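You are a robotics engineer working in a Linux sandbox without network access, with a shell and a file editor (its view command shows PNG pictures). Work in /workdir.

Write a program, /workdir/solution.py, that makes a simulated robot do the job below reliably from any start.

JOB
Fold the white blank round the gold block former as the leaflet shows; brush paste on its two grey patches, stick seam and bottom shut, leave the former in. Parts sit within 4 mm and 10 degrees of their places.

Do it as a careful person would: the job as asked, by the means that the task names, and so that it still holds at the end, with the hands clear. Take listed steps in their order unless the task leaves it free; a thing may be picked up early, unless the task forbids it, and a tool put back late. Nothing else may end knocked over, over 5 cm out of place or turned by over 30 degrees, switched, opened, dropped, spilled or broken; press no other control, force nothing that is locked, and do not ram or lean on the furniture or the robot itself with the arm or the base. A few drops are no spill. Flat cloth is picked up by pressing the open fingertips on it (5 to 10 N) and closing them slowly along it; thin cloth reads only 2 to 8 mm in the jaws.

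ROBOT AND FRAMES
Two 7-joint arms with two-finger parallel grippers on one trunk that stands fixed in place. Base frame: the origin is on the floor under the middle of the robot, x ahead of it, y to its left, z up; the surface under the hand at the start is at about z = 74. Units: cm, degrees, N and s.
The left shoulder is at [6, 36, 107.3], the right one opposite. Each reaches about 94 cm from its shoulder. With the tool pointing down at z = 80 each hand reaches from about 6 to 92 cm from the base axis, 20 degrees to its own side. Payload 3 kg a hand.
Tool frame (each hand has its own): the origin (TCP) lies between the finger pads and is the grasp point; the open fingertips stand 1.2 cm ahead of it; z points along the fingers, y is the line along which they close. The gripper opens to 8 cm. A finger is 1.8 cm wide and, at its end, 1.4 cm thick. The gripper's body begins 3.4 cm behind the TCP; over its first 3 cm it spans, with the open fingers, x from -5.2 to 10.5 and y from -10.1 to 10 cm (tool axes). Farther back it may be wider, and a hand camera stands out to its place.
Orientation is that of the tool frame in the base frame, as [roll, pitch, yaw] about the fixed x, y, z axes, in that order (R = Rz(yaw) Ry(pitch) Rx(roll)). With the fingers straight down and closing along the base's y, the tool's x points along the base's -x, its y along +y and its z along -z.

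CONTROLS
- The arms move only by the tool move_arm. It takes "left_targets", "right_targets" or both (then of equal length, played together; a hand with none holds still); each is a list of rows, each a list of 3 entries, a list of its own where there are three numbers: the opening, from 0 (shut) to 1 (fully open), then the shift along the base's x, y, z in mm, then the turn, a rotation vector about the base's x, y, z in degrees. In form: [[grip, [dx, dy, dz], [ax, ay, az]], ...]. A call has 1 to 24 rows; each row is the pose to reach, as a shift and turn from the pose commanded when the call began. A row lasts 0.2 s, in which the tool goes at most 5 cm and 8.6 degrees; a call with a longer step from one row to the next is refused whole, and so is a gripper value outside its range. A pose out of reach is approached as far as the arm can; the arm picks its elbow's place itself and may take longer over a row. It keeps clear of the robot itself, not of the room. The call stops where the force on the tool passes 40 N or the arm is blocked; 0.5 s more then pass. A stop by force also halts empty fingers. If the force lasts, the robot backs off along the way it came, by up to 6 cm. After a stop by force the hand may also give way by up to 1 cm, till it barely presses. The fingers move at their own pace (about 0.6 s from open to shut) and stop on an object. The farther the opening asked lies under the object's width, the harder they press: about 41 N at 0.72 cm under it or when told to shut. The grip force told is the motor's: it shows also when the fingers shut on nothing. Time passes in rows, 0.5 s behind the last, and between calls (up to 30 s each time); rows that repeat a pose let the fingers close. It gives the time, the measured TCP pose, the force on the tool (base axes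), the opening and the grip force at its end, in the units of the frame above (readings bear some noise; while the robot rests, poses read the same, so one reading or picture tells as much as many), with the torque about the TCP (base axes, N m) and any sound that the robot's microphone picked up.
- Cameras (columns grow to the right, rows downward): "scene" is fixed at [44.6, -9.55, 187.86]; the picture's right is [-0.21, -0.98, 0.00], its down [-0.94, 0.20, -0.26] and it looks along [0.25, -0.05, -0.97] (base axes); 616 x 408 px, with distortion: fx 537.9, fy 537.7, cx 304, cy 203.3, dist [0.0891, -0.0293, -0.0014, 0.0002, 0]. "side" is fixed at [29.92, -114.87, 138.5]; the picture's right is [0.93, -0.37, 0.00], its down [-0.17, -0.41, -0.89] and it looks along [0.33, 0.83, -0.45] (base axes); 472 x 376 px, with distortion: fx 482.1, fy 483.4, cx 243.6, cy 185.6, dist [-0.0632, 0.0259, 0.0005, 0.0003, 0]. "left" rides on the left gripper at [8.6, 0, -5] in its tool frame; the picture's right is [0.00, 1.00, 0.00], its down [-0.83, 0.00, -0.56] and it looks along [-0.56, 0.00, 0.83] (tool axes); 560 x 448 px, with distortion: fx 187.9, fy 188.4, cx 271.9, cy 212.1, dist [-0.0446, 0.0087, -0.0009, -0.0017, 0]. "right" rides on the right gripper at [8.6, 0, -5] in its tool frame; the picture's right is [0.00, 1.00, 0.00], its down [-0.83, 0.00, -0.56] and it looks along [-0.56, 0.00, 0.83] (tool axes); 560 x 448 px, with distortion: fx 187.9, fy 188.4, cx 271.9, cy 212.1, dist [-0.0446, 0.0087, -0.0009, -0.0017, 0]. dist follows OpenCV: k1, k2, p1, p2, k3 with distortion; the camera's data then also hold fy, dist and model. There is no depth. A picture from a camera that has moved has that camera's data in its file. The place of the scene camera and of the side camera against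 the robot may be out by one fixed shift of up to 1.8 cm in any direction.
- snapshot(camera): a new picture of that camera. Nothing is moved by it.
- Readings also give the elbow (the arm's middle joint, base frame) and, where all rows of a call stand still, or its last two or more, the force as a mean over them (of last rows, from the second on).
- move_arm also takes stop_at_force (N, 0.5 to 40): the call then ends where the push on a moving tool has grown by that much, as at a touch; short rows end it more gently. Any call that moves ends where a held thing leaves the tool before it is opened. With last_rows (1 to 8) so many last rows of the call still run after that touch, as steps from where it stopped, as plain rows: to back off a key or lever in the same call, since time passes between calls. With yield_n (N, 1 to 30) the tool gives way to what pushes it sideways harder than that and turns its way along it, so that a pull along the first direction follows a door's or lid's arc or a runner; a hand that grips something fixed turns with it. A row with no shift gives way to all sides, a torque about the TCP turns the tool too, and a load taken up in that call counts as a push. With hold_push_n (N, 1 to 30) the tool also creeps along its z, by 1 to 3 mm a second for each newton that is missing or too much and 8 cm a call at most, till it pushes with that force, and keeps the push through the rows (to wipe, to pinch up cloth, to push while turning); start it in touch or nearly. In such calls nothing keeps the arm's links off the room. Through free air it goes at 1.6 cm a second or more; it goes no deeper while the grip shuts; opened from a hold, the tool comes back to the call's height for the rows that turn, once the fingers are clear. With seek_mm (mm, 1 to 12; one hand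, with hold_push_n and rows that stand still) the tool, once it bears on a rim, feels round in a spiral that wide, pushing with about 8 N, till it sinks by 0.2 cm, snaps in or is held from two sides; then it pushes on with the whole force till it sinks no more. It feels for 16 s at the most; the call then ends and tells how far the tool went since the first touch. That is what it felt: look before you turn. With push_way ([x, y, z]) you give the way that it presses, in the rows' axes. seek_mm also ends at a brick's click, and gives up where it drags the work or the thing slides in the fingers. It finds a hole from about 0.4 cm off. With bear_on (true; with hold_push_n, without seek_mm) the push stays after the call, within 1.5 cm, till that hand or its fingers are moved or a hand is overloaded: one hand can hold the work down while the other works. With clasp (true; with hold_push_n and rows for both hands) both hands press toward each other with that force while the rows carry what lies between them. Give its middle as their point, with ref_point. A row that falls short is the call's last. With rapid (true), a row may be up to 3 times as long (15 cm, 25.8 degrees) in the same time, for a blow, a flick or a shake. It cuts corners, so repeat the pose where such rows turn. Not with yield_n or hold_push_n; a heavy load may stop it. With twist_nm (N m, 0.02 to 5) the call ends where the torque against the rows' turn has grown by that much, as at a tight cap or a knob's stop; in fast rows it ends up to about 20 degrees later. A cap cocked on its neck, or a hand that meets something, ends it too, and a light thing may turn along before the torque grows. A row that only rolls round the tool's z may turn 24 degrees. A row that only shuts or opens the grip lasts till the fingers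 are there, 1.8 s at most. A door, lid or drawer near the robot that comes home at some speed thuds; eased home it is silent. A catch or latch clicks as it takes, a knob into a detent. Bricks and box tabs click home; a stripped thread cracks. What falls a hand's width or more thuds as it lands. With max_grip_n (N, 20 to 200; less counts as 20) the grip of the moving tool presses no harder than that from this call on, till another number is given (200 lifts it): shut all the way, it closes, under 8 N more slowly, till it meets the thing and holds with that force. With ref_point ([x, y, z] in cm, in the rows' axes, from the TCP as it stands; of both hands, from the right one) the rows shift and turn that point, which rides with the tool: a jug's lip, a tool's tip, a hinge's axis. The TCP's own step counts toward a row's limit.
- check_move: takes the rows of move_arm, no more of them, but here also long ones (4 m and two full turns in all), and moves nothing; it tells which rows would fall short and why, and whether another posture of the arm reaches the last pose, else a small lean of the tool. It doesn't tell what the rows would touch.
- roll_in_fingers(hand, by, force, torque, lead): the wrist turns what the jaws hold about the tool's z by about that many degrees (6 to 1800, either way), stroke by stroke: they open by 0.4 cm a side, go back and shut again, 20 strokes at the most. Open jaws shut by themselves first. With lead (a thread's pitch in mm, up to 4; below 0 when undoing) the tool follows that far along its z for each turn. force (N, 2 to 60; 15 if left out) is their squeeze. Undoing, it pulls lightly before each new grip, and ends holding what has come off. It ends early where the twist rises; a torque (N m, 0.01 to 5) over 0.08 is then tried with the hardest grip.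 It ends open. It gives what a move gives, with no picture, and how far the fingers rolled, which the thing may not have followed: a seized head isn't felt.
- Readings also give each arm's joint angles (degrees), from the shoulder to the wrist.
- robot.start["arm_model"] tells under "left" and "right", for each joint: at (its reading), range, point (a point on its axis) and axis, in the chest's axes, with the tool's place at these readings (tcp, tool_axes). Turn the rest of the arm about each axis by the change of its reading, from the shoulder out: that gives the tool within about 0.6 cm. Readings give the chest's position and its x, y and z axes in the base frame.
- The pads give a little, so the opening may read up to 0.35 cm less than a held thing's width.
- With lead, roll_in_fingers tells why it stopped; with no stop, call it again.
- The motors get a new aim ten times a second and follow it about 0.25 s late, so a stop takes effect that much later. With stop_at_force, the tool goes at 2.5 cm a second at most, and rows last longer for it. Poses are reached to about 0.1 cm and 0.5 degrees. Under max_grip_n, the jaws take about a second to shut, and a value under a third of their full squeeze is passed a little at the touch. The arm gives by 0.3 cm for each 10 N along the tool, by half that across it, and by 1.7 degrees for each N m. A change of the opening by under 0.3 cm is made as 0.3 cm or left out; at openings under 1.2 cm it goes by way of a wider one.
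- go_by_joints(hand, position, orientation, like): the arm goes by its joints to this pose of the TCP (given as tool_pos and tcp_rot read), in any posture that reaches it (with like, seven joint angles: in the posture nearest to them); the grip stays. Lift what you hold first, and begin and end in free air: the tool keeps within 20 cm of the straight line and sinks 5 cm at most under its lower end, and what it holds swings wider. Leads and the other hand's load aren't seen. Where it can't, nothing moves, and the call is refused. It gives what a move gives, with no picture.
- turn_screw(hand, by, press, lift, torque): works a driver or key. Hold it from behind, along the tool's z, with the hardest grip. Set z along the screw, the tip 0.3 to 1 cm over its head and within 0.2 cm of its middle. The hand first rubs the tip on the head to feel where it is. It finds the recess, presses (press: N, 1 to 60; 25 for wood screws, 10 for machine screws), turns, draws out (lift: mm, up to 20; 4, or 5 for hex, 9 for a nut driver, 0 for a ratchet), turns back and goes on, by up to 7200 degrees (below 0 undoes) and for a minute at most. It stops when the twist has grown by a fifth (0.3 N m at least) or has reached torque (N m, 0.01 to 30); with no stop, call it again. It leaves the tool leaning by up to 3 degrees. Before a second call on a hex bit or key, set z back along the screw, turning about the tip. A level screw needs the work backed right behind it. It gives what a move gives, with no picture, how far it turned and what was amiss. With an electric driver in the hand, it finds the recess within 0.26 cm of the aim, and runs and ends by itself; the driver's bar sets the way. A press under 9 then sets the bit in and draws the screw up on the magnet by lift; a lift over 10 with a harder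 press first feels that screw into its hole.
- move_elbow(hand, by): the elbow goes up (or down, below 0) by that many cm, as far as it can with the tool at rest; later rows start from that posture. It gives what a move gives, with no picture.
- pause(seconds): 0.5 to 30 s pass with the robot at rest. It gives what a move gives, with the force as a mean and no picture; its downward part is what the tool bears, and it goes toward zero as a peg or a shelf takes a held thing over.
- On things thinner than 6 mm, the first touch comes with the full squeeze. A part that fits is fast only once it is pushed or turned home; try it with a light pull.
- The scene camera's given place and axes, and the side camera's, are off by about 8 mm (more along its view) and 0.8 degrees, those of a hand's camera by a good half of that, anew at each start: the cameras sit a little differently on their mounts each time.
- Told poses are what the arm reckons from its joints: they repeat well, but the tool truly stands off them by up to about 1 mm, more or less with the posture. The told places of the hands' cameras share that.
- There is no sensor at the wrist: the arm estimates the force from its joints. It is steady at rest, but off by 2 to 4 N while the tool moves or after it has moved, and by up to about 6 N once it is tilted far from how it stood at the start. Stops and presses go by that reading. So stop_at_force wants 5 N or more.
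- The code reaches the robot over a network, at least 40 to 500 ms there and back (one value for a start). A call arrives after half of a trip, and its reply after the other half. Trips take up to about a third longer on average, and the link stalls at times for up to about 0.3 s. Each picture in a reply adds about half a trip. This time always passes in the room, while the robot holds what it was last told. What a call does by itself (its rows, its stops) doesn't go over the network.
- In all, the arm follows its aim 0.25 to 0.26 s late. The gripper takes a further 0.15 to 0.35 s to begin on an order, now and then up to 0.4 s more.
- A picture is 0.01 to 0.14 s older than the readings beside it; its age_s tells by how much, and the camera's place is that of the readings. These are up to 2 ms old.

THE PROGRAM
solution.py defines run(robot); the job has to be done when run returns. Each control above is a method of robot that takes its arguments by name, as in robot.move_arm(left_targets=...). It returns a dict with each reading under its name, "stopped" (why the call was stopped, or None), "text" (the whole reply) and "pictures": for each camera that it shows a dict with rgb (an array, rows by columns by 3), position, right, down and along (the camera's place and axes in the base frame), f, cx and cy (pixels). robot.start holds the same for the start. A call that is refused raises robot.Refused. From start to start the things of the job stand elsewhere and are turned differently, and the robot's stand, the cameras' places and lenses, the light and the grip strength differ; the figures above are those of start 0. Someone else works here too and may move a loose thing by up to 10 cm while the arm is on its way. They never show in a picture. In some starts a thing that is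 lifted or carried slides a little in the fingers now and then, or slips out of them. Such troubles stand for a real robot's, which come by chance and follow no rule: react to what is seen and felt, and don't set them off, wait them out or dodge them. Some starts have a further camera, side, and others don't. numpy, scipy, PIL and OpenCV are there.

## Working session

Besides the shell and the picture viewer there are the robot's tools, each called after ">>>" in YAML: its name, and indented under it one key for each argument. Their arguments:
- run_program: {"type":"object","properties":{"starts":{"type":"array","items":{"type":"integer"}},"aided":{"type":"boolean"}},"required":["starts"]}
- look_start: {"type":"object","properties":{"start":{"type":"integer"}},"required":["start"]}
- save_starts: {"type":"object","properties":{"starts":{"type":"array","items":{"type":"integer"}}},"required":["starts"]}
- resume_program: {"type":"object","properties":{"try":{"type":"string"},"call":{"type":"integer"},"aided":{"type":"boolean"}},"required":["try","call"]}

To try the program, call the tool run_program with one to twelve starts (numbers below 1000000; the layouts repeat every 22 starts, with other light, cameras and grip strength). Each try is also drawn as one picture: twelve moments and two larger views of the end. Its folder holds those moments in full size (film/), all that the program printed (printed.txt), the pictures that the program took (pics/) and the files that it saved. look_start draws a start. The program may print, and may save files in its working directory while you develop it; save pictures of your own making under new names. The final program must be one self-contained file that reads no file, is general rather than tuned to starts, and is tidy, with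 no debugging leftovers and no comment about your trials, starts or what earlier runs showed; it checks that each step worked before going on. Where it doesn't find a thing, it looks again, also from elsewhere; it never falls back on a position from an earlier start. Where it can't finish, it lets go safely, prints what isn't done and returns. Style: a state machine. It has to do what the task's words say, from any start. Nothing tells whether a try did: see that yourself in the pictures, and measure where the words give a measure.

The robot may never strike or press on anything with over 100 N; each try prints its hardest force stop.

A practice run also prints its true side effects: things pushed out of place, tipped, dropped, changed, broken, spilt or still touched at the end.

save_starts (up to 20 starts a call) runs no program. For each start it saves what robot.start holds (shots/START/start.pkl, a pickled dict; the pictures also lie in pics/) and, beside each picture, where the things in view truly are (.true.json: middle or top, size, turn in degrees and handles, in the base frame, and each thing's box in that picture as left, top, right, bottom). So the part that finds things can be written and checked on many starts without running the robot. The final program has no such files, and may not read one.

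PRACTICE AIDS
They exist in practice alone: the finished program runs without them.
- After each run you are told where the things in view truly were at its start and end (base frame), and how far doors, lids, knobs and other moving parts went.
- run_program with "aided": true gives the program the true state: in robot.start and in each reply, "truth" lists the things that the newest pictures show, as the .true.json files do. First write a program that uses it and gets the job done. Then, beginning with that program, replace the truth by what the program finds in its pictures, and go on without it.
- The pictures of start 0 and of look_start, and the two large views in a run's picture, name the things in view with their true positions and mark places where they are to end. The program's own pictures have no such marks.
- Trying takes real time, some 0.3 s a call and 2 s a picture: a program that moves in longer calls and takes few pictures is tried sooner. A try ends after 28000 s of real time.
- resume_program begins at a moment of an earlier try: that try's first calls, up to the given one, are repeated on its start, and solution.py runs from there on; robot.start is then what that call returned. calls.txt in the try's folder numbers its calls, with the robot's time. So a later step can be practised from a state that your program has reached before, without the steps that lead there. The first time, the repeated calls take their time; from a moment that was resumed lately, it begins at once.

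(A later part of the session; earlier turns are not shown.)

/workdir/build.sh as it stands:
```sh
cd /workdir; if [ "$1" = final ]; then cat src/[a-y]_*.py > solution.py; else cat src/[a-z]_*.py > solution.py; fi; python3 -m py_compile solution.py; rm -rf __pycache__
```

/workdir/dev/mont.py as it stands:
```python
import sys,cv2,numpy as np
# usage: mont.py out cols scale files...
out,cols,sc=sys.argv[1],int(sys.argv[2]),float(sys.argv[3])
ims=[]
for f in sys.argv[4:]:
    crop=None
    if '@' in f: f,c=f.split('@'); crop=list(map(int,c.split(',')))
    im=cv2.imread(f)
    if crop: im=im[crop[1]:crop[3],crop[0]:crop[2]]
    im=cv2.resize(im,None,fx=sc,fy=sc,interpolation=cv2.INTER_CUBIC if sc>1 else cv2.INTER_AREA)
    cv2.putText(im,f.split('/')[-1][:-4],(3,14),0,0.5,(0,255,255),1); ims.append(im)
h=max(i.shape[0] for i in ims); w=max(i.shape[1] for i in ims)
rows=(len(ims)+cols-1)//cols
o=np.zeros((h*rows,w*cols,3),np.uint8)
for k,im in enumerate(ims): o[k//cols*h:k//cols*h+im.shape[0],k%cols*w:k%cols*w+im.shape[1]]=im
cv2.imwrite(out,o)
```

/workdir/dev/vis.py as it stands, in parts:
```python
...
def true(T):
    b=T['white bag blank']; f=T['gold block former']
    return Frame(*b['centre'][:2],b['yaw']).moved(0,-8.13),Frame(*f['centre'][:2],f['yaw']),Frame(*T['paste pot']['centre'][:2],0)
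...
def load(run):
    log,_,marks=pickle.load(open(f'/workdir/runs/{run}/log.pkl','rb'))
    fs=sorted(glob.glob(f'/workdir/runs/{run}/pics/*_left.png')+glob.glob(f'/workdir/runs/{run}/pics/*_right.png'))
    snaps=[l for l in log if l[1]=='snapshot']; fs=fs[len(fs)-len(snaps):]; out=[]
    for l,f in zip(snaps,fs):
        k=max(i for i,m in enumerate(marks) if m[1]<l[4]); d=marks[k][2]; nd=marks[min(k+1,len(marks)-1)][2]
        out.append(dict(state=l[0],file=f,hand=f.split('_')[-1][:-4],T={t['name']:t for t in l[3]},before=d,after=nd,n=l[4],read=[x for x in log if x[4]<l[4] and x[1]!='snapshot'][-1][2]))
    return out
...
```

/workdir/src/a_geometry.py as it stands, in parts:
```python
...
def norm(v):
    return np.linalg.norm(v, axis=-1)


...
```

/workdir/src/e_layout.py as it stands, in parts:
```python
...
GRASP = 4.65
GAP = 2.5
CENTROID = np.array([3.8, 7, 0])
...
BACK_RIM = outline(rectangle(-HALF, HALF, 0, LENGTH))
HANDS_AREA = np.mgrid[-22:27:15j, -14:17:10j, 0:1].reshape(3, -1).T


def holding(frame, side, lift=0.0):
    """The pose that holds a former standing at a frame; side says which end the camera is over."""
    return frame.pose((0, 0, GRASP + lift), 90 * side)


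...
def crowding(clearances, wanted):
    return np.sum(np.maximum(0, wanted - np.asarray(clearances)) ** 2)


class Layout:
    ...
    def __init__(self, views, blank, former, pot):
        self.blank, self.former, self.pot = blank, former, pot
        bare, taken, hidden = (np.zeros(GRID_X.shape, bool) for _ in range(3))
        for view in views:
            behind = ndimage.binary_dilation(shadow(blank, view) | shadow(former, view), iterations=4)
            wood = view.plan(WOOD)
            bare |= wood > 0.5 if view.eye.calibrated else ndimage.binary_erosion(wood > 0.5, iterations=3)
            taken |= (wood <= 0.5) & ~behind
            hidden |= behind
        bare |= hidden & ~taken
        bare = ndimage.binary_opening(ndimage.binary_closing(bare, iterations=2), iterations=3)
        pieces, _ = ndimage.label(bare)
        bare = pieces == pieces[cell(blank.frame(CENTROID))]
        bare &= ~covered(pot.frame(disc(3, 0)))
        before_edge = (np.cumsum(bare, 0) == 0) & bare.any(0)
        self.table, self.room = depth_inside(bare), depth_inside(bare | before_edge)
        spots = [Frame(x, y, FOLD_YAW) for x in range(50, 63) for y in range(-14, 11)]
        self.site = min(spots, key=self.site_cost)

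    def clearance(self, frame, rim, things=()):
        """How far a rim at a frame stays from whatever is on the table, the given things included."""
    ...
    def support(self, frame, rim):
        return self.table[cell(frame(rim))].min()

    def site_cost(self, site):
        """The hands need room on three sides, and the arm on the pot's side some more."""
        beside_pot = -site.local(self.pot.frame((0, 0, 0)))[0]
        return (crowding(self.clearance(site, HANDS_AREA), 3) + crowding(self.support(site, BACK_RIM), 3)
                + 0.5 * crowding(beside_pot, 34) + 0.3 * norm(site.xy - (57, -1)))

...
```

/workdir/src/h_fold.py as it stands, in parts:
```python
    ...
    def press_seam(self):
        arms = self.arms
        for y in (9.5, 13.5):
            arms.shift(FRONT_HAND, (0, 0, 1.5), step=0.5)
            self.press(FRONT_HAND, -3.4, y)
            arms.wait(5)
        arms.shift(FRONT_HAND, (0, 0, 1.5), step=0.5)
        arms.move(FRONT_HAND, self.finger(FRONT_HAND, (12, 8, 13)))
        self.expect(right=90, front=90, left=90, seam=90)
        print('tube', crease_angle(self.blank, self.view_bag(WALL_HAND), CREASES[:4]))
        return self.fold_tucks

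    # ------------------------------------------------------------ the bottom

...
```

>>> run_program:
  starts: [7,22,23,24,25,26]
  aided: true

```text
start 7: the program ran to its end; ended at 426 s after 208 calls; force stops 0; side effects: none; picture: runs/029_start7/film.png
truly, at the start (base frame, cm): white bag blank middle [64.8, -5.6, 74.0], turned -100.0 degrees; gold block former middle [61.9, 23.2, 76.6], turned -103.0 degrees; white bag blank front middle [62.1, -20.8, 75.4], turned to 8.1 degrees (shut 90.0, open 0.0); paste pot brush middle [85.4, -28.5, 80.8], turned -87.0 degrees; white bag blank right side middle [63.6, -13.3, 74.2], turned to 3.6 degrees (shut 90.0, open 0.0); white bag blank left tuck middle [57.1, 3.5, 75.2], turned to 24.0 degrees (shut 90.0, open 0.0); white bag blank inner bottom flap middle [52.6, -19.0, 76.0], turned to 21.5 degrees (shut 90.0, open 0.0); white bag blank seam flap middle [67.3, 5.7, 75.9], turned to 22.0 degrees (shut 90.0, open 0.0); white bag blank right tuck middle [54.4, -11.6, 74.8], turned to 24.0 degrees (shut 90.0, open 0.0); paste pot middle [85.4, -28.5, 77.1], turned -87.0 degrees; white bag blank outer bottom flap middle [55.1, -3.9, 74.9], turned to 25.5 degrees (shut 90.0, open 0.0); white bag blank left side middle [66.3, 1.9, 74.6], turned to 11.0 degrees (shut 90.0, open 0.0); press board middle [65.8, 49.2, 74.8], turned -90.0 degrees; blue banded bundle middle [79.5, 41.2, 75.1], turned -90.0 degrees; leaflet middle [97.9, 1.7, 87.3], turned -104.0 degrees
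truly, at the end (base frame, cm): white bag blank middle [49.4, 5.6, 74.0], turned 89.0 degrees; gold block former middle [47.2, 5.5, 76.7], turned 89.0 degrees
truly, parts that move: white bag blank front turns from 90 (shut) to 0 (open) degrees: 8.1 at the start, 8 to 88.2 on the way, 88.2 at the end; white bag blank right side turns from 90 (shut) to 0 (open) degrees: 3.6 at the start, 2.2 to 91.4 on the way, 90.9 at the end; white bag blank left tuck turns from 90 (shut) to 0 (open) degrees: 24 at the start, 24 to 137.7 on the way, 90 at the end; white bag blank inner bottom flap turns from 90 (shut) to 0 (open) degrees: 21.5 at the start, 21.5 to 124.5 on the way, 90.6 at the end; white bag blank seam flap turns from 90 (shut) to 0 (open) degrees: 22 at the start, 22 to 91.7 on the way, 87.1 at the end; white bag blank right tuck turns from 90 (shut) to 0 (open) degrees: 24 at the start, 24 to 130 on the way, 90 at the end; white bag blank outer bottom flap turns from 90 (shut) to 0 (open) degrees: 25.5 at the start, 20.6 to 90.8 on the way, 90.8 at the end; white bag blank left side turns from 90 (shut) to 0 (open) degrees: 11 at the start, 11 to 90.3 on the way, 89.7 at the end
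paste [np.float64(1.0), np.float64(0.88)]
wall 54
fold_wall t=208 err[-0.02  0.13  1.32] FinW[-0.08 12.83 -1.  ] f=8 ls=51 obf=23 rs=2 sf=54
tube 90
press_seam t=268 err[ 0.14 -0.04 -0.07] FinW[-0.08 12.83  0.  ] f=88 ls=90 rs=91 sf=87
tucks 90
fold_tucks t=346 err[-0.11 -0.04 -0.92] FinW[-0.1  12.83  0.  ] lt=71 rt=74
inner 90
fold_inner t=376 err[-0.01 -0.04 -0.92] FinW[ 0.   12.93  0.  ] ibf=72
push True 20.83 [ 5.5  2.3 -1.8] [-3.3  0.1  0.4]
outer 90
inspect t=426 err[ 0.06 -0.01 -0.11] FinW[-0.14 10.33  0.  ]

start 22: the program ran to its end; ended at 429 s after 199 calls; force stops 0; side effects: bag blank front is still touched; picture: runs/029_start22/film.png
truly, at the start (base frame, cm): white bag blank middle [67.2, -24.6, 74.0], turned -131.0 degrees; gold block former middle [81.4, 3.1, 76.6], turned -22.0 degrees; white bag blank inner bottom flap middle [49.8, -29.9, 76.0], turned to 21.5 degrees (shut 90.0, open 0.0); white bag blank right tuck middle [55.2, -24.4, 74.8], turned to 24.0 degrees (shut 90.0, open 0.0); white bag blank front middle [57.1, -36.4, 75.4], turned to 8.1 degrees (shut 90.0, open 0.0); white bag blank outer bottom flap middle [59.7, -18.2, 74.9], turned to 25.5 degrees (shut 90.0, open 0.0); white bag blank right side middle [62.2, -30.6, 74.2], turned to 3.6 degrees (shut 90.0, open 0.0); top board middle [65.8, 54.2, 75.1], turned -90.0 degrees; white bag blank left tuck middle [65.2, -12.9, 75.2], turned to 24.0 degrees (shut 90.0, open 0.0); white bag blank left side middle [72.3, -18.9, 74.6], turned to 11.0 degrees (shut 90.0, open 0.0); white bag blank seam flap middle [75.1, -16.2, 75.9], turned to 22.0 degrees (shut 90.0, open 0.0); press bed middle [79.5, 54.2, 83.1], turned -90.0 degrees; press board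 middle [65.8, 29.2, 74.8], turned -90.0 degrees
truly, at the end (base frame, cm): white bag blank middle [48.8, -10.7, 74.0], turned 91.0 degrees; gold block former middle [44.0, -10.9, 76.7], turned 91.0 degrees; white bag blank seam flap middle [48.4, -14.4, 79.5], turned to 90.2 degrees (shut 90.0, open 0.0); white bag blank inner bottom flap middle [57.3, -10.7, 78.0], turned to 72.0 degrees (shut 90.0, open 0.0); white bag blank front middle [48.7, -10.8, 79.7], turned to 89.3 degrees (shut 90.0, open 0.0); white bag blank outer bottom flap middle [58.6, -10.5, 74.8], turned to 22.7 degrees (shut 90.0, open 0.0); white bag blank left side middle [48.7, -15.8, 76.8], turned to 89.8 degrees (shut 90.0, open 0.0); white bag blank right tuck middle [56.8, -7.1, 76.8], turned to 79.5 degrees (shut 90.0, open 0.0); white bag blank left tuck middle [56.9, -14.1, 76.8], turned to 84.3 degrees (shut 90.0, open 0.0); white bag blank right side middle [48.5, -5.8, 76.9], turned to 90.9 degrees (shut 90.0, open 0.0); blue banded bundle middle [79.5, 21.2, 75.1], turned -90.0 degrees; press board middle [65.8, 29.2, 74.8], turned -90.0 degrees; wing nut middle [89.6, 18.9, 76.0], turned 0.0 degrees; leaflet middle [103.7, -14.3, 87.3], turned -92.0 degrees; red banded bundle middle [79.5, 29.2, 75.1], turned -90.0 degrees
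truly, parts that move: white bag blank inner bottom flap turns from 90 (shut) to 0 (open) degrees: 21.5 at the start, 21.5 to 124.1 on the way, 72 at the end; white bag blank right tuck turns from 90 (shut) to 0 (open) degrees: 24 at the start, 24 to 130.6 on the way, 79.5 at the end; white bag blank front turns from 90 (shut) to 0 (open) degrees: 8.1 at the start, 8 to 89.6 on the way, 89.3 at the end; white bag blank outer bottom flap turns from 90 (shut) to 0 (open) degrees: 25.5 at the start, 20.2 to 25.5 on the way, 22.7 at the end; white bag blank right side turns from 90 (shut) to 0 (open) degrees: 3.6 at the start, 2.6 to 91.3 on the way, 90.9 at the end; white bag blank left tuck turns from 90 (shut) to 0 (open) degrees: 24 at the start, 24 to 141.3 on the way, 84.3 at the end; white bag blank left side turns from 90 (shut) to 0 (open) degrees: 11 at the start, 11 to 90 on the way, 89.8 at the end; white bag blank seam flap turns from 90 (shut) to 0 (open) degrees: 22 at the start, 22 to 92 on the way, 90.2 at the end
paste [np.float64(1.0), np.float64(0.88)]
wall 54
fold_wall t=253 err[-0.02  0.11  0.95] FinW[-0.1  12.93  0.  ] f=8 ls=50 obf=23 rs=3 sf=54
tube 90
press_seam t=316 err[ 0.1  -0.03 -0.02] FinW[-0.12 12.93  0.  ] f=89 ls=90 rs=91 sf=90
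tucks 78
fold_tucks t=398 err[-0.1  -0.02 -0.41] FinW[-0.12 12.93  0.  ] lt=72 rt=74
   TEXT 199 ['left hand out of reach, approached as far as the arm can: row 3 (row 3: the arm is stretched; short by 0.9 cm and 2.0 degrees)']
fold_inner: the move ended early: it fell short

start 23: the program ran to its end; ended at 432 s after 188 calls; force stops 0; side effects: none; picture: runs/029_start23/film.png
truly, at the start (base frame, cm): white bag blank middle [60.0, -7.2, 74.0], turned 97.0 degrees; gold block former middle [48.8, 24.0, 76.6], turned 59.0 degrees; paste pot brush middle [53.1, -34.7, 80.8], turned -69.0 degrees; paste pot middle [53.1, -34.7, 77.1], turned -69.0 degrees; white bag blank seam flap middle [60.9, -18.7, 75.9], turned to 22.0 degrees (shut 90.0, open 0.0); blue banded bundle middle [64.5, 41.2, 75.1], turned -90.0 degrees; white bag blank inner bottom flap middle [67.6, 9.3, 76.0], turned to 21.5 degrees (shut 90.0, open 0.0); wing nut middle [74.6, 38.9, 76.0], turned 0.0 degrees; white bag blank front middle [58.0, 8.2, 75.4], turned to 8.1 degrees (shut 90.0, open 0.0); white bag blank left side middle [60.8, -14.8, 74.6], turned to 11.0 degrees (shut 90.0, open 0.0); wing nut middle [74.6, 45.9, 76.0], turned 0.0 degrees; red banded bundle middle [64.5, 49.2, 75.1], turned -90.0 degrees; white bag blank left tuck middle [70.0, -13.6, 75.2], turned to 24.0 degrees (shut 90.0, open 0.0); white bag blank right tuck middle [68.2, 1.6, 74.8], turned to 24.0 degrees (shut 90.0, open 0.0); press board middle [50.8, 49.2, 74.8], turned -90.0 degrees; white bag blank right side middle [58.9, 0.6, 74.2], turned to 3.6 degrees (shut 90.0, open 0.0)
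truly, at the end (base frame, cm): white bag blank middle [49.3, -0.9, 74.0], turned 90.0 degrees; gold block former middle [47.2, -0.9, 76.7], turned 90.0 degrees; paste pot brush middle [53.1, -34.7, 80.8], turned -69.0 degrees; press board middle [50.8, 49.2, 74.8], turned -90.0 degrees; paste pot middle [53.1, -34.7, 77.1], turned -69.0 degrees; red banded bundle middle [64.5, 49.2, 75.1], turned -90.0 degrees; blue banded bundle middle [64.5, 41.2, 75.1], turned -90.0 degrees
truly, parts that move: white bag blank seam flap turns from 90 (shut) to 0 (open) degrees: 22 at the start, 22 to 89.9 on the way, 89.4 at the end; white bag blank inner bottom flap turns from 90 (shut) to 0 (open) degrees: 21.5 at the start, 21.5 to 113.6 on the way, 90.3 at the end; white bag blank front turns from 90 (shut) to 0 (open) degrees: 8.1 at the start, 8 to 89.9 on the way, 89.5 at the end; white bag blank left side turns from 90 (shut) to 0 (open) degrees: 11 at the start, 11 to 92 on the way, 90.3 at the end; white bag blank left tuck turns from 90 (shut) to 0 (open) degrees: 24 at the start, 24 to 137.1 on the way, 89.7 at the end; white bag blank right tuck turns from 90 (shut) to 0 (open) degrees: 24 at the start, 24 to 123.9 on the way, 89.7 at the end; white bag blank right side turns from 90 (shut) to 0 (open) degrees: 3.6 at the start, 2.2 to 91 on the way, 90.8 at the end; white bag blank outer bottom flap turns from 90 (shut) to 0 (open) degrees: 25.5 at the start, 19.4 to 90.7 on the way, 90.7 at the end
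paste [np.float64(1.0), np.float64(0.88)]
wall 54
fold_wall t=195 err[0.14 0.   1.32] FinW[ 0.12 12.73  0.  ] f=8 ls=52 obf=23 rs=2 sf=52
tube 90
press_seam t=260 err[-0.   -0.03  0.15] FinW[ 0.02 12.83  0.  ] f=90 ls=90 rs=91 sf=89
   TEXT 153 ['the left wrist leant on something, up to 7 N']
tucks 78
fold_tucks t=346 err[-0.02 -0.01  0.16] FinW[ 0.02 12.83  0.  ] lt=73 rt=73
inner 90
fold_inner t=377 err[-0.16 -0.21 -0.84] FinW[ 0.1  12.73  0.  ] ibf=66
push True 20.92 [ 3.8 -0.3 -0.5] [-3.3  0.   1.3]
outer 90
inspect t=432 err[-0.07 -0.05 -0.03] FinW[-0.   10.23  0.  ]

start 24: the program ran to its end; ended at 423 s after 189 calls; force stops 0; side effects: none; picture: runs/029_start24/film.png
truly, at the start (base frame, cm): white bag blank middle [68.5, -21.2, 74.0], turned -113.0 degrees; gold block former middle [73.0, 1.2, 76.6], turned 95.0 degrees; white bag blank inner bottom flap middle [53.6, -31.5, 76.0], turned to 21.5 degrees (shut 90.0, open 0.0); white bag blank right tuck middle [57.0, -24.6, 74.8], turned to 24.0 degrees (shut 90.0, open 0.0); white bag blank outer bottom flap middle [59.5, -17.3, 74.9], turned to 25.5 degrees (shut 90.0, open 0.0); white bag blank front middle [62.5, -35.4, 75.4], turned to 8.1 degrees (shut 90.0, open 0.0); press board middle [65.8, 34.2, 74.8], turned -90.0 degrees; white bag blank right side middle [65.6, -28.4, 74.2], turned to 3.6 degrees (shut 90.0, open 0.0); white bag blank left tuck middle [63.0, -10.6, 75.2], turned to 24.0 degrees (shut 90.0, open 0.0); blue banded bundle middle [79.5, 26.2, 75.1], turned -90.0 degrees; white bag blank seam flap middle [73.5, -10.7, 75.9], turned to 22.0 degrees (shut 90.0, open 0.0); red banded bundle middle [79.5, 34.2, 75.1], turned -90.0 degrees; white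 bag blank left side middle [71.7, -14.2, 74.6], turned to 11.0 degrees (shut 90.0, open 0.0); wing nut middle [89.6, 23.9, 76.0], turned 0.0 degrees
truly, at the end (base frame, cm): white bag blank middle [49.1, -5.4, 74.0], turned 90.0 degrees; gold block former middle [46.9, -5.4, 76.7], turned 90.0 degrees
truly, parts that move: white bag blank inner bottom flap turns from 90 (shut) to 0 (open) degrees: 21.5 at the start, 21.5 to 124.2 on the way, 88.4 at the end; white bag blank right tuck turns from 90 (shut) to 0 (open) degrees: 24 at the start, 24 to 131.8 on the way, 88.5 at the end; white bag blank outer bottom flap turns from 90 (shut) to 0 (open) degrees: 25.5 at the start, 18.8 to 87.7 on the way, 87.5 at the end; white bag blank front turns from 90 (shut) to 0 (open) degrees: 8.1 at the start, 8 to 90.7 on the way, 90.6 at the end; white bag blank right side turns from 90 (shut) to 0 (open) degrees: 3.6 at the start, 2.2 to 91.4 on the way, 89.7 at the end; white bag blank left tuck turns from 90 (shut) to 0 (open) degrees: 24 at the start, 24 to 129.9 on the way, 88.5 at the end; white bag blank seam flap turns from 90 (shut) to 0 (open) degrees: 22 at the start, 22 to 91.8 on the way, 89.6 at the end; white bag blank left side turns from 90 (shut) to 0 (open) degrees: 11 at the start, 11 to 90.3 on the way, 90.2 at the end
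paste [np.float64(1.0), np.float64(0.88)]
wall 54
fold_wall t=195 err[-0.09  0.07  1.32] FinW[ 0.02 12.83  0.  ] f=8 ls=51 obf=23 rs=2 sf=54
tube 90
press_seam t=260 err[-0.17 -0.12 -0.72] FinW[-0.1  12.83  0.  ] f=90 ls=89 rs=90 sf=90
tucks 78
fold_tucks t=341 err[ 0.11 -0.03  0.11] FinW[ 0.02 12.83  0.  ] lt=73 rt=74
inner 90
fold_inner t=371 err[ 0.11 -0.03  0.11] FinW[ 0.02 12.83  0.  ] ibf=72
push True 20.97 [ 3.1  0.1 -1.6] [-4.1  1.   1.3]
outer 86
inspect t=423 err[-0.07 -0.06 -0.21] FinW[ 0.   10.33  0.  ]

start 25: the program ran to its end; ended at 480 s after 212 calls; force stops 0; side effects: none; picture: runs/029_start25/film.png
truly, at the start (base frame, cm): white bag blank middle [75.5, -9.7, 74.0], turned -68.0 degrees; gold block former middle [79.8, 15.1, 76.6], turned 117.0 degrees; paste pot brush middle [74.8, -38.1, 80.8], turned -57.0 degrees; white bag blank inner bottom flap middle [72.3, -27.5, 76.0], turned to 21.5 degrees (shut 90.0, open 0.0); white bag blank right tuck middle [69.8, -20.3, 74.8], turned to 24.0 degrees (shut 90.0, open 0.0); white bag blank outer bottom flap middle [66.4, -13.3, 74.9], turned to 25.5 degrees (shut 90.0, open 0.0); paste pot middle [74.8, -38.1, 77.1], turned -57.0 degrees; white bag blank seam flap middle [71.6, 1.2, 75.9], turned to 22.0 degrees (shut 90.0, open 0.0); white bag blank left tuck middle [64.1, -6.1, 75.2], turned to 24.0 degrees (shut 90.0, open 0.0); white bag blank front middle [81.3, -24.0, 75.4], turned to 8.1 degrees (shut 90.0, open 0.0); white bag blank right side middle [78.5, -16.9, 74.2], turned to 3.6 degrees (shut 90.0, open 0.0); white bag blank left side middle [72.7, -2.5, 74.6], turned to 11.0 degrees (shut 90.0, open 0.0); blue banded bundle middle [84.5, 36.2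, 75.1], turned -90.0 degrees; press board middle [70.8, 44.2, 74.8], turned -90.0 degrees; red banded bundle middle [84.5, 44.2, 75.1], turned -90.0 degrees; wing nut middle [94.6, 33.9, 76.0], turned 0.0 degrees
truly, at the end (base frame, cm): white bag blank middle [49.0, -0.7, 74.0], turned 89.0 degrees; gold block former middle [46.9, -0.7, 76.7], turned 89.0 degrees
truly, parts that move: white bag blank inner bottom flap turns from 90 (shut) to 0 (open) degrees: 21.5 at the start, 21.5 to 120.3 on the way, 88.4 at the end; white bag blank right tuck turns from 90 (shut) to 0 (open) degrees: 24 at the start, 24 to 126.9 on the way, 88.5 at the end; white bag blank outer bottom flap turns from 90 (shut) to 0 (open) degrees: 25.5 at the start, 17.3 to 88.3 on the way, 87.5 at the end; white bag blank seam flap turns from 90 (shut) to 0 (open) degrees: 22 at the start, 22 to 92 on the way, 90.2 at the end; white bag blank left tuck turns from 90 (shut) to 0 (open) degrees: 24 at the start, 24 to 135.5 on the way, 88.5 at the end; white bag blank front turns from 90 (shut) to 0 (open) degrees: 8.1 at the start, 7.9 to 89.4 on the way, 89.3 at the end; white bag blank right side turns from 90 (shut) to 0 (open) degrees: 3.6 at the start, 2.1 to 91.3 on the way, 91 at the end; white bag blank left side turns from 90 (shut) to 0 (open) degrees: 11 at the start, 11 to 90 on the way, 89.6 at the end
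paste [np.float64(1.0), np.float64(0.88)]
wall 54
fold_wall t=244 err[-0.04  0.05  1.92] FinW[-0.16 12.63  0.  ] f=8 ls=51 obf=23 rs=2 sf=54
tube 90
press_seam t=310 err[ 0.17 -0.02  0.84] FinW[-0.06 12.73  0.  ] f=89 ls=90 rs=91 sf=90
tucks 78
fold_tucks t=395 err[ 0.01 -0.05 -0.25] FinW[ 0.02 12.63  0.  ] lt=72 rt=75
inner 90
fold_inner t=427 err[ 0.01 -0.15 -0.25] FinW[ 0.02 12.63  0.  ] ibf=70
push True 21.15 [ 2.1 -1.8 -2.3] [-3.4 -1.3  1.1]
outer 86
inspect t=480 err[0.03 0.02 0.12] FinW[-0.04 10.23  0.  ]

start 26: the program ran to its end; ended at 406 s after 198 calls; force stops 0; side effects: bag blank front is still touched; picture: runs/029_start26/film.png
truly, at the start (base frame, cm): white bag blank middle [74.0, -14.8, 74.0], turned -110.0 degrees; gold block former middle [87.0, 7.8, 76.6], turned 93.0 degrees; white bag blank inner bottom flap middle [59.7, -26.0, 76.0], turned to 21.5 degrees (shut 90.0, open 0.0); press board middle [70.8, 34.2, 74.8], turned -90.0 degrees; white bag blank right tuck middle [62.7, -18.9, 74.8], turned to 24.0 degrees (shut 90.0, open 0.0); white bag blank front middle [68.8, -29.3, 75.4], turned to 8.1 degrees (shut 90.0, open 0.0); blue banded bundle middle [84.5, 26.2, 75.1], turned -90.0 degrees; white bag blank right side middle [71.5, -22.2, 74.2], turned to 3.6 degrees (shut 90.0, open 0.0); white bag blank outer bottom flap middle [64.7, -11.5, 74.9], turned to 25.5 degrees (shut 90.0, open 0.0); red banded bundle middle [84.5, 34.2, 75.1], turned -90.0 degrees; paste pot brush middle [75.1, -49.6, 80.8], turned -74.0 degrees; white bag blank left tuck middle [67.8, -4.5, 75.2], turned to 24.0 degrees (shut 90.0, open 0.0); white bag blank seam flap middle [78.3, -4.0, 75.9], turned to 22.0 degrees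 (shut 90.0, open 0.0); green banded bundle middle [84.5, 42.2, 75.1], turned -90.0 degrees; paste pot middle [75.1, -49.6, 77.1], turned -74.0 degrees; wing nut middle [94.6, 23.9, 76.0], turned 0.0 degrees
truly, at the end (base frame, cm): white bag blank middle [49.9, -5.7, 74.0], turned 88.0 degrees; gold block former middle [45.3, -5.6, 76.7], turned 88.0 degrees; white bag blank seam flap middle [49.3, -9.3, 79.5], turned to 90.2 degrees (shut 90.0, open 0.0); white bag blank front middle [49.8, -5.7, 79.7], turned to 89.4 degrees (shut 90.0, open 0.0); white bag blank inner bottom flap middle [58.5, -6.1, 78.0], turned to 70.5 degrees (shut 90.0, open 0.0); white bag blank outer bottom flap middle [59.7, -6.0, 74.8], turned to 22.8 degrees (shut 90.0, open 0.0); white bag blank left side middle [49.6, -10.7, 76.8], turned to 89.7 degrees (shut 90.0, open 0.0); white bag blank right tuck middle [58.2, -2.5, 76.8], turned to 78.6 degrees (shut 90.0, open 0.0); white bag blank left tuck middle [57.9, -9.5, 76.8], turned to 80.7 degrees (shut 90.0, open 0.0); white bag blank right side middle [49.9, -0.7, 76.9], turned to 90.8 degrees (shut 90.0, open 0.0); blue banded bundle middle [84.5, 26.2, 75.1], turned -90.0 degrees; press board middle [70.8, 34.2, 74.8], turned -90.0 degrees; leaflet middle [100.3, -26.4, 87.3], turned -94.0 degrees; wing nut middle [94.6, 23.9, 76.0], turned 0.0 degrees
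truly, parts that move: white bag blank inner bottom flap turns from 90 (shut) to 0 (open) degrees: 21.5 at the start, 21.5 to 121.3 on the way, 70.5 at the end; white bag blank right tuck turns from 90 (shut) to 0 (open) degrees: 24 at the start, 24 to 127.9 on the way, 78.6 at the end; white bag blank front turns from 90 (shut) to 0 (open) degrees: 8.1 at the start, 8 to 89.6 on the way, 89.4 at the end; white bag blank right side turns from 90 (shut) to 0 (open) degrees: 3.6 at the start, 2.3 to 91.3 on the way, 90.8 at the end; white bag blank outer bottom flap turns from 90 (shut) to 0 (open) degrees: 25.5 at the start, 18.8 to 25.5 on the way, 22.8 at the end; white bag blank left tuck turns from 90 (shut) to 0 (open) degrees: 24 at the start, 24 to 135.4 on the way, 80.7 at the end; white bag blank seam flap turns from 90 (shut) to 0 (open) degrees: 22 at the start, 22 to 92 on the way, 90.2 at the end; white bag blank left side turns from 90 (shut) to 0 (open) degrees: 11 at the start, 11 to 90 on the way, 89.7 at the end
paste [np.float64(1.0), np.float64(0.88)]
wall 54
fold_wall t=235 err[0.08 0.25 2.49] FinW[ 0.04 12.73  0.  ] f=8 ls=51 obf=23 rs=2 sf=54
tube 90
press_seam t=295 err[ 0.03  0.   -0.58] FinW[-0.06 12.73  0.  ] f=90 ls=90 rs=91 sf=90
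tucks 78
fold_tucks t=376 err[-0.05  0.02 -0.89] FinW[-0.06 12.73  0.  ] lt=72 rt=74
   TEXT 198 ['left hand out of reach, approached as far as the arm can: row 3 (row 3: the arm is stretched; short by 0.9 cm and 2.0 degrees)']
fold_inner: the move ended early: it fell short
```

```bash
cd /workdir && python3 - <<'E'
import pickle
log,m,marks=pickle.load(open('/workdir/runs/029_start23/log.pkl','rb'))
for l in log:
    if 149<=l[4]<=157 and l[1]!='snapshot': r=l[2]; print(l[4],l[1],r['time'],r['left_tool_pos'],r['left_tcp_rot'],r['left_elbow'],r['left_joint angles'],'|',r['right_tool_pos'],r['right_tcp_rot'],r['right_wrist_force'])
E
ls runs/029_start23/film
```

```text
149 move_arm 311.7 [63.91, 2.11, 77.02] [-179.9, -54.9, -132.9] [36.5, 26.48, 114.31] [16.9, 63.0, 1.5, 69.8, 47.3, 81.5, 42.6] | [45.18, -4.3, 81.17] [179.8, -44.9, 89.3] [1.3, -0.5, 5.2]
150 move_arm 312.9 [63.98, 2.25, 77.06] [-179.9, -54.8, -132.8] [36.5, 26.58, 114.3] [16.8, 63.0, 1.5, 69.9, 47.3, 81.5, 42.6] | [45.18, -4.3, 81.17] [179.8, -44.9, 89.3] [1.6, -0.8, 5.2]
151 move_arm 317.4 [61.03, -0.21, 77.04] [-179.8, -54.8, -132.9] [35.49, 25.51, 116.5] [18.8, 59.0, 2.7, 77.5, 48.7, 77.0, 41.5] | [45.17, -4.29, 81.17] [179.8, -44.9, 89.3] [1.3, -0.8, 5.3]
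152 pause 333.2 [61.02, -0.2, 77.04] [-179.8, -54.8, -132.9] [35.49, 25.51, 116.5] [18.8, 59.1, 2.7, 77.5, 48.7, 77.0, 41.5] | [45.17, -4.29, 81.17] [179.9, -44.9, 89.3] [-0.5, -0.6, 5.8]
153 move_arm 337.1 [64.27, 8.23, 84.29] [-180.0, -44.9, -132.5] [33.48, 27.89, 122.9] [17.0, 46.9, -2.6, 84.8, 41.8, 77.6, 42.0] | [45.17, -4.28, 81.17] [179.9, -44.9, 89.3] [-0.4, -0.6, 6.1]
154 move_arm 341.0 [60.4, 11.01, 84.09] [180.0, -9.4, 118.2] [26.79, 25.7, 130.31] [26.7, 30.7, -0.9, 110.1, -6.9, 47.1, -30.9] | [45.18, -4.27, 81.17] [179.9, -44.9, 89.3] [-0.4, -0.2, 6.2]
155 move_arm 342.6 [59.35, 11.7, 84.02] [-179.8, 0.0, 89.2] [26.29, 28.7, 131.8] [16.8, 26.7, 7.5, 119.3, -5.8, 34.4, -62.4] | [45.18, -4.27, 81.17] [179.9, -45.0, 89.3] [0.5, -0.4, 5.2]
156 move_arm 344.3 [59.34, 9.71, 77.99] [-179.9, 0.0, 89.3] [29.11, 26.49, 128.3] [20.6, 35.3, 5.3, 115.9, -6.3, 29.0, -60.3] | [45.18, -4.28, 81.17] [179.9, -44.9, 89.3] [0.2, -0.3, 5.7]
00_0s.png
01_25s.png
02_45s.png
03_70s.png
04_92s.png
05_113s.png
06_145s.png
07_170s.png
08_230s.png
09_292s.png
10_352s.png
11_432s.png
```

```bash
cd /workdir && python3 dev/mont.py pics/a.png 3 0.8 runs/029_start23/film/{00_0s,09_292s,10_352s}.png; python3 - <<'E'
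import json,glob
for s in range(22):
    T={}
    for k in (s,s+22):
      for f in glob.glob(f'/workdir/shots/{k}/pics/*.true.json'):
        d=json.load(open(f)); d=d if isinstance(d,list) else d.get('things',d)
        for t in d: T[t['name']]=t
    l=T.get('leaflet'); p=T.get('press board')
    print(s,l and (l['centre'][:2],l['yaw']),p and p['centre'][:2],end=' | ')
print(l and l['size'])
E
```

```text
0 None [65.8, 29.2] | 1 None [50.8, 49.2] | 2 None [65.8, 34.2] | 3 None [70.8, 44.2] | 4 None [70.8, 34.2] | 5 None [65.8, 34.2] | 6 None [60.8, 39.2] | 7 ([97.9, 1.7], -104.0) [65.8, 49.2] | 8 None [55.8, 39.2] | 9 ([83.8, -20.2], -95.0) [55.8, 39.2] | 10 ([92.4, -10.5], -91.0) [55.8, 49.2] | 11 None [65.8, 49.2] | 12 None [60.8, 44.2] | 13 ([87.1, -33.0], -85.0) None | 14 None [60.8, 29.2] | 15 None [65.8, 44.2] | 16 ([93.1, -4.4], -90.0) [55.8, 44.2] | 17 None [65.8, 39.2] | 18 None [65.8, 39.2] | 19 None [50.8, 34.2] | 20 None [65.8, 29.2] | 21 None [65.8, 44.2] | None
```

View /workdir/pics/a.png

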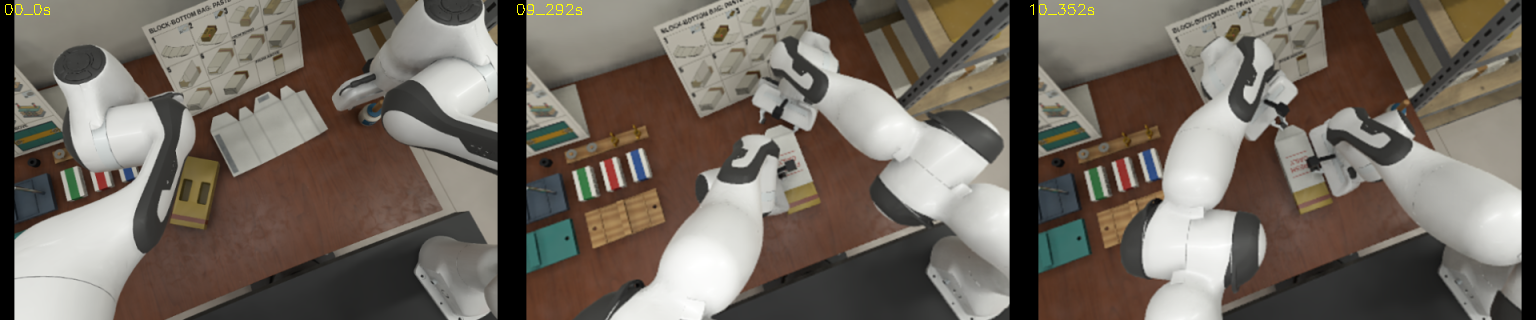

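```bash
cd /workdir && for r in 015 016 017 018 019 020 021 022 023; do echo "== $r"; grep -v '^  ' runs/${r}_start6/printed.txt | sed -e 's/| W.*F/F/' -e 's/front=[0-9.]* //' -e 's/ left=[0-9.]*//' -e 's/ right=[0-9.]*//' -e 's/ seam=[0-9.]*//' -e 's/ F .*//' | cut -c1-90 | tail -12; done
```

```text
== 015
dragged t=19 inner=21.5 leftT=24.0 outer=25.5 rightT=24.0
placed t=30 inner=21.5 leftT=24.0
seam pasted t=52 inner=21.5 leftT=24.0 outer=25.5 rightT=24.0
touch t=70 inner=21.5 leftT=24.0 outer=16.5 rightT=24.0
bottom pasted t=73 inner=21.5 leftT=24.0 outer=23.0 rightT=24.0
look t=89 inner=21.5 leftT=24.0 outer=23.0 rightT=24.0
== 016
wall t=101 inner=21.5 leftT=24.0 outer=23.0 rightT=24.0
flap t=114 inner=21.5 leftT=24.0 outer=23.0 rightT=24.0
free t=118 inner=21.5 leftT=24.0 outer=23.0 rightT=24.0
held t=122 inner=21.5 leftT=24.0 outer=23.0 rightT=24.0
30 t=131 inner=21.5 leftT=24.0 outer=23.0 rightT=24.0
55 t=134 inner=21.5 leftT=24.0 outer=23.0 rightT=24.0
110 t=138 inner=21.5 leftT=24.0 outer=23.0 rightT=24.0
e20 t=141 inner=21.5 leftT=24.0 outer=23.0 rightT=24.0
e8 t=143 inner=21.5 leftT=24.0 outer=23.0 rightT=24.0
e0 t=145 inner=21.5 leftT=24.0 outer=23.0 rightT=24.0
== 017
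left off t=151 inner=21.5 leftT=24.0 outer=23.0 rightT=24.0
lift .6 t=153 inner=21.5 leftT=24.0 outer=23.0 rightT=24.0
lift 1.8 t=154 inner=21.5 leftT=24.0 outer=23.0 rightT=24.0
lift t=157 inner=21.5 leftT=24.0 outer=23.0 rightT=24.0
10 t=168 inner=21.5 leftT=24.0 outer=23.0 rightT=24.0
== 018
Traceback (most recent call last):
KeyError: 'white bag blank'
== 019
Traceback (most recent call last):
KeyError: 'white bag blank'
== 020
tuck t=192 inner=21.5 leftT=72.6 outer=23.0 rightT=24.0
free t=196 inner=21.5 leftT=41.4 outer=23.0 rightT=24.0
tuck t=219 inner=21.5 leftT=41.4 outer=23.0 rightT=73.9
free t=223 inner=21.5 leftT=41.4 outer=23.0 rightT=42.2
inner t=227 inner=29.1 leftT=41.4 outer=23.0 rightT=42.2
inner t=229 inner=34.0 leftT=41.5 outer=23.0 rightT=42.4
inner t=231 inner=34.2 leftT=42.0 outer=23.0 rightT=42.7
inner t=233 inner=34.5 leftT=42.8 outer=23.0 rightT=43.4
free t=246 inner=23.7 leftT=41.4 outer=23.0 rightT=42.2
== 021
80 t=182 inner=25.8 leftT=66.1 outer=23.0 rightT=24.0
tuck t=198 inner=33.2 leftT=73.7 outer=21.2 rightT=24.0
free t=203 inner=20.8 leftT=42.3 outer=22.6 rightT=24.0
80 t=215 inner=29.9 leftT=42.3 outer=21.4 rightT=67.8
tuck t=232 inner=32.8 leftT=42.6 outer=19.9 rightT=71.9
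free t=236 inner=19.8 leftT=42.3 outer=22.7 rightT=41.1
inner t=242 inner=33.9 leftT=42.3 outer=22.7 rightT=41.4
inner t=243 inner=34.1 leftT=42.4 outer=22.7 rightT=41.7
inner t=245 inner=34.3 leftT=42.9 outer=22.7 rightT=42.2
inner t=247 inner=34.7 leftT=43.7 outer=22.7 rightT=42.9
free t=266 inner=23.7 leftT=42.3 outer=22.7 rightT=41.1
== 022
80 t=180 inner=21.5 leftT=81.8 outer=23.0 rightT=24.0
tuck t=197 inner=21.5 leftT=91.2 outer=23.0 rightT=24.0
free t=201 inner=21.5 leftT=53.2 outer=23.0 rightT=24.0
80 t=215 inner=21.5 leftT=53.2 outer=23.0 rightT=82.9
tuck t=232 inner=21.5 leftT=53.2 outer=23.0 rightT=91.5
free t=236 inner=21.5 leftT=53.2 outer=23.0 rightT=53.4
inner t=240 inner=38.9 leftT=53.2 outer=23.0 rightT=53.3
inner t=242 inner=40.3 leftT=53.3 outer=23.0 rightT=54.3
inner t=244 inner=63.3 leftT=74.6 outer=23.0 rightT=75.4
inner t=246 inner=91.6 leftT=91.4 outer=23.0 rightT=91.6
free t=263 inner=46.8 leftT=61.0 outer=23.0 rightT=62.7
== 023
pasted t=81 inner=21.5 leftT=24.0 outer=22.7 rightT=24.0
flap t=110 inner=21.5 leftT=24.0 outer=22.7 rightT=24.0
seam t=146 inner=21.5 leftT=24.0 outer=22.8 rightT=24.0
tube t=152 inner=21.5 leftT=24.0 outer=22.8 rightT=24.0
90 t=161 inner=21.5 leftT=24.0 outer=22.8 rightT=24.0
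105 t=163 inner=21.5 leftT=24.0 outer=22.8 rightT=24.0
120 t=164 inner=21.5 leftT=24.0 outer=22.8 rightT=24.0
free t=181 inner=21.5 leftT=24.0 outer=22.8 rightT=24.0
90 t=194 inner=22.2 leftT=24.1 outer=22.8 rightT=24.0
105 t=195 inner=22.2 leftT=24.1 outer=22.8 rightT=24.0
120 t=196 inner=22.2 leftT=24.1 outer=22.8 rightT=24.0
free t=213 inner=22.2 leftT=24.1 outer=22.8 rightT=24.0
```

```bash
cd /workdir && grep -v '^  ' runs/022_start6/printed.txt | sed -e 's/front=[0-9.]* //' -e 's/ left=[0-9.]*//' -e 's/ right=[0-9.]*//' -e 's/ seam=[0-9.]*//' | tail -7; mkdir -p bak && cp -r src bak/src_gap && python3 - <<'E'
s=open('src/e_layout.py').read()
s=s.replace("GAP = 2.5","GAP = 0.1")
s=s.replace("HANDS_AREA = np.mgrid[-22:27:15j, -14:17:10j, 0:1]","HANDS_AREA = np.mgrid[-22:27:15j, -14:17:10j, 0:1]")
s=s.replace("for x in range(50, 63)","for x in range(48, 63)")
s=s.replace("""        return (crowding(self.clearance(site, HANDS_AREA), 3) + crowding(self.support(site, BACK_RIM), 3)
                + 0.5 * crowding(beside_pot, 34) + 0.3 * norm(site.xy - (57, -1)))""","""        gaps = self.clearance(site, HANDS_AREA), self.clearance(site, WRISTS_AREA), self.support(site, BACK_RIM)
        return crowding(gaps, 3) + 0.5 * crowding(beside_pot, 34) + 0.3 * norm(site.xy - (56, -1))""")
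s=s.replace("\n\n\ndef holding","\nWRISTS_AREA = np.mgrid[-18:18:13j, -21:-14:4j, 0:1].reshape(3, -1).T\n\n\ndef holding")
open('src/e_layout.py','w').write(s)
s=open('src/h_fold.py').read()
s=s.replace("""        return self.fold_tucks

""","""        return self.test

""")
open('src/h_fold.py','w').write(s)
open('src/x_test.py','w').write('''
    def test(self):
        return None
''')
E
sh build.sh
```

```text
tuck t=232 inner=21.5 leftT=53.2 outer=23.0 rightT=91.5 | W [47.98  1.59 74.  ] -92.0 former [-0.28  0.52  0.05] 0.0 F [3.1, 1.0, 6.3] [0.7, 0.2, -0.7]
free t=236 inner=21.5 leftT=53.2 outer=23.0 rightT=53.4 | W [47.98  1.59 74.  ] -92.0 former [-0.28  0.52  0.05] 0.0 F [3.5, 1.2, 5.7] [0.3, 0.6, -1.1]
inner t=240 inner=38.9 leftT=53.2 outer=23.0 rightT=53.3 | W [47.98  1.59 74.  ] -92.0 former [-0.28  0.52  0.05] 0.0 F [3.0, 0.0, 5.4] [-0.1, 1.0, -0.5]
inner t=242 inner=40.3 leftT=53.3 outer=23.0 rightT=54.3 | W [47.98  1.69 74.  ] -92.0 former [-0.18  0.53  0.05] 0.0 F [3.0, 1.2, 5.5] [-4.4, 1.0, 3.5]
inner t=244 inner=63.3 leftT=74.6 outer=23.0 rightT=75.4 | W [48.17  1.74 74.  ] -91.0 former [0.06 0.43 0.05] 0.0 F [5.0, -0.3, 6.5] [0.4, 1.1, 0.5]
inner t=246 inner=91.6 leftT=91.4 outer=23.0 rightT=91.6 | W [48.17  1.74 74.  ] -91.0 former [0.06 0.43 0.05] 0.0 F [6.4, -0.1, 5.2] [-6.8, -0.3, 0.3]
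free t=263 inner=46.8 leftT=61.0 outer=23.0 rightT=62.7 | W [48.17  1.44 74.  ] -91.0 former [-0.24  0.43  0.05] 0.0 F [4.8, 0.4, 5.2] [1.2, 0.2, -0.4]
```

>>> run_program:
  starts: [24]
  aided: true

```text
start 24: the program ran to its end; ended at 117 s after 66 calls; force stops 0; side effects: none; picture: runs/030_start24/film.png
truly, at the start (base frame, cm): white bag blank middle [68.5, -21.2, 74.0], turned -113.0 degrees; gold block former middle [73.0, 1.2, 76.6], turned 95.0 degrees; white bag blank inner bottom flap middle [53.6, -31.5, 76.0], turned to 21.5 degrees (shut 90.0, open 0.0); white bag blank right tuck middle [57.0, -24.6, 74.8], turned to 24.0 degrees (shut 90.0, open 0.0); white bag blank outer bottom flap middle [59.5, -17.3, 74.9], turned to 25.5 degrees (shut 90.0, open 0.0); white bag blank front middle [62.5, -35.4, 75.4], turned to 8.1 degrees (shut 90.0, open 0.0); press board middle [65.8, 34.2, 74.8], turned -90.0 degrees; white bag blank right side middle [65.6, -28.4, 74.2], turned to 3.6 degrees (shut 90.0, open 0.0); white bag blank left tuck middle [63.0, -10.6, 75.2], turned to 24.0 degrees (shut 90.0, open 0.0); blue banded bundle middle [79.5, 26.2, 75.1], turned -90.0 degrees; white bag blank seam flap middle [73.5, -10.7, 75.9], turned to 22.0 degrees (shut 90.0, open 0.0); red banded bundle middle [79.5, 34.2, 75.1], turned -90.0 degrees; white bag blank left side middle [71.7, -14.2, 74.6], turned to 11.0 degrees (shut 90.0, open 0.0); wing nut middle [89.6, 23.9, 76.0], turned 0.0 degrees
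truly, at the end (base frame, cm): white bag blank middle [47.7, -5.9, 74.0], turned 91.0 degrees; gold block former middle [45.6, -6.0, 76.7], turned 90.0 degrees; paste pot brush middle [60.0, -9.0, 76.1], turned 106.0 degrees; white bag blank left tuck middle [57.1, -13.3, 75.2], turned to 24.0 degrees (shut 90.0, open 0.0); white bag blank outer bottom flap middle [57.7, -5.7, 74.5], turned to 15.0 degrees (shut 90.0, open 0.0); white bag blank right tuck middle [56.8, 2.0, 74.8], turned to 24.0 degrees (shut 90.0, open 0.0); white bag blank left side middle [47.7, -13.6, 74.6], turned to 11.0 degrees (shut 90.0, open 0.0); white bag blank seam flap middle [47.4, -17.4, 75.8], turned to 22.0 degrees (shut 90.0, open 0.0); white bag blank right side middle [47.4, 1.9, 74.2], turned to 2.2 degrees (shut 90.0, open 0.0); white bag blank inner bottom flap middle [57.1, 9.7, 75.8], turned to 21.5 degrees (shut 90.0, open 0.0); white bag blank front middle [47.4, 9.6, 75.1], turned to 8.0 degrees (shut 90.0, open 0.0); leaflet middle [101.7, -23.2, 87.3], turned -89.0 degrees; blue banded bundle middle [79.5, 26.2, 75.1], turned -90.0 degrees
truly, parts that move: white bag blank inner bottom flap turns from 90 (shut) to 0 (open) degrees: 21.5 at the start, 21.5 to 21.5 on the way, 21.5 at the end; white bag blank right tuck turns from 90 (shut) to 0 (open) degrees: 24 at the start, 24 to 24 on the way, 24 at the end; white bag blank outer bottom flap turns from 90 (shut) to 0 (open) degrees: 25.5 at the start, 14.3 to 25.5 on the way, 15 at the end; white bag blank front turns from 90 (shut) to 0 (open) degrees: 8.1 at the start, 8 to 8.1 on the way, 8 at the end; white bag blank right side turns from 90 (shut) to 0 (open) degrees: 3.6 at the start, 2.1 to 3.6 on the way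, 2.2 at the end; white bag blank left tuck turns from 90 (shut) to 0 (open) degrees: 24 at the start, 24 to 24 on the way, 24 at the end; white bag blank seam flap turns from 90 (shut) to 0 (open) degrees: 22 at the start, 22 to 22 on the way, 22 at the end; white bag blank left side turns from 90 (shut) to 0 (open) degrees: 11 at the start, 11 to 11 on the way, 11 at the end
   TEXT 66 ['heard: thud', 'stopped in row 11 (right hand): the held thing left the tool; the commanded pose is now the measured one']
stroke: the move ended early: stopped in row 11 (right hand): the held thing left the tool; the commanded pose is now the measured one
```

```bash
cd /workdir && python3 - <<'E'
import pickle
log,m,marks=pickle.load(open('/workdir/runs/030_start24/log.pkl','rb'))
for l in log:
    if l[4]>=58:
        r=l[2]
        if l[1]!='snapshot': print(l[4],l[0],r['time'],r['right_tool_pos'],r['right_tcp_rot'],r['right_width'],r['right_grip_force'],r['right_wrist_force'])
        else: print(l[4],[t for t in l[3] if 'brush' in t['name']])
E
ls runs/030_start24 runs/030_start24/film | tr '\n' ' '; python3 dev/mont.py pics/a.png 2 1.2 $(ls runs/030_start24/film/* | tail -2)
```

```text
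58 [{'name': 'paste pot brush', 'centre': [41.1, 13.1, 88.9], 'size': [4.4, 4.4, 11.2], 'yaw': 1.0, 'tilt': 0, 'foot_top_z': [83.3, 94.5]}]
59 dip 107.1 [79.16, -36.85, 92.0] [179.9, 14.8, 95.2] 1.76 26.7 [-1.6, 1.0, 2.5]
60 dip 109.0 [80.23, -48.8, 92.04] [179.9, 14.9, 95.4] 1.76 26.8 [-0.5, 1.7, 0.7]
61 [{'name': 'paste pot brush', 'centre': [80.2, -49.0, 88.8], 'size': [4.4, 4.4, 11.2], 'yaw': -95.0, 'tilt': 0, 'foot_top_z': [83.2, 94.4]}]
62 dip 111.1 [80.2, -48.86, 84.07] [179.9, 14.9, 95.3] 1.76 26.6 [-0.7, 1.4, 2.3]
63 stroke 113.0 [80.23, -48.82, 91.95] [180.0, 14.9, 95.3] 1.76 27.1 [0.0, 0.7, -0.6]
64 [{'name': 'paste pot brush', 'centre': [80.2, -49.0, 88.8], 'size': [4.4, 4.4, 11.2], 'yaw': -94.0, 'tilt': 0, 'foot_top_z': [83.2, 94.4]}]
65 stroke 114.7 [79.19, -36.92, 92.04] [179.9, 14.9, 95.2] 1.76 27.3 [0.2, -1.1, 1.6]
66 stroke 117.4 [60.96, -10.22, 91.51] [-179.9, 14.9, 179.6] 0.0 20.8 [-0.3, -0.1, 0.9]
runs/030_start24: calls.txt film film.png log.pkl pics printed.txt solution.py  runs/030_start24/film: 00_0s.png 01_13s.png 02_25s.png 03_32s.png 04_44s.png 05_55s.png 06_66s.png 07_76s.png 08_87s.png 09_94s.png 10_109s.png 11_117s.png 
```

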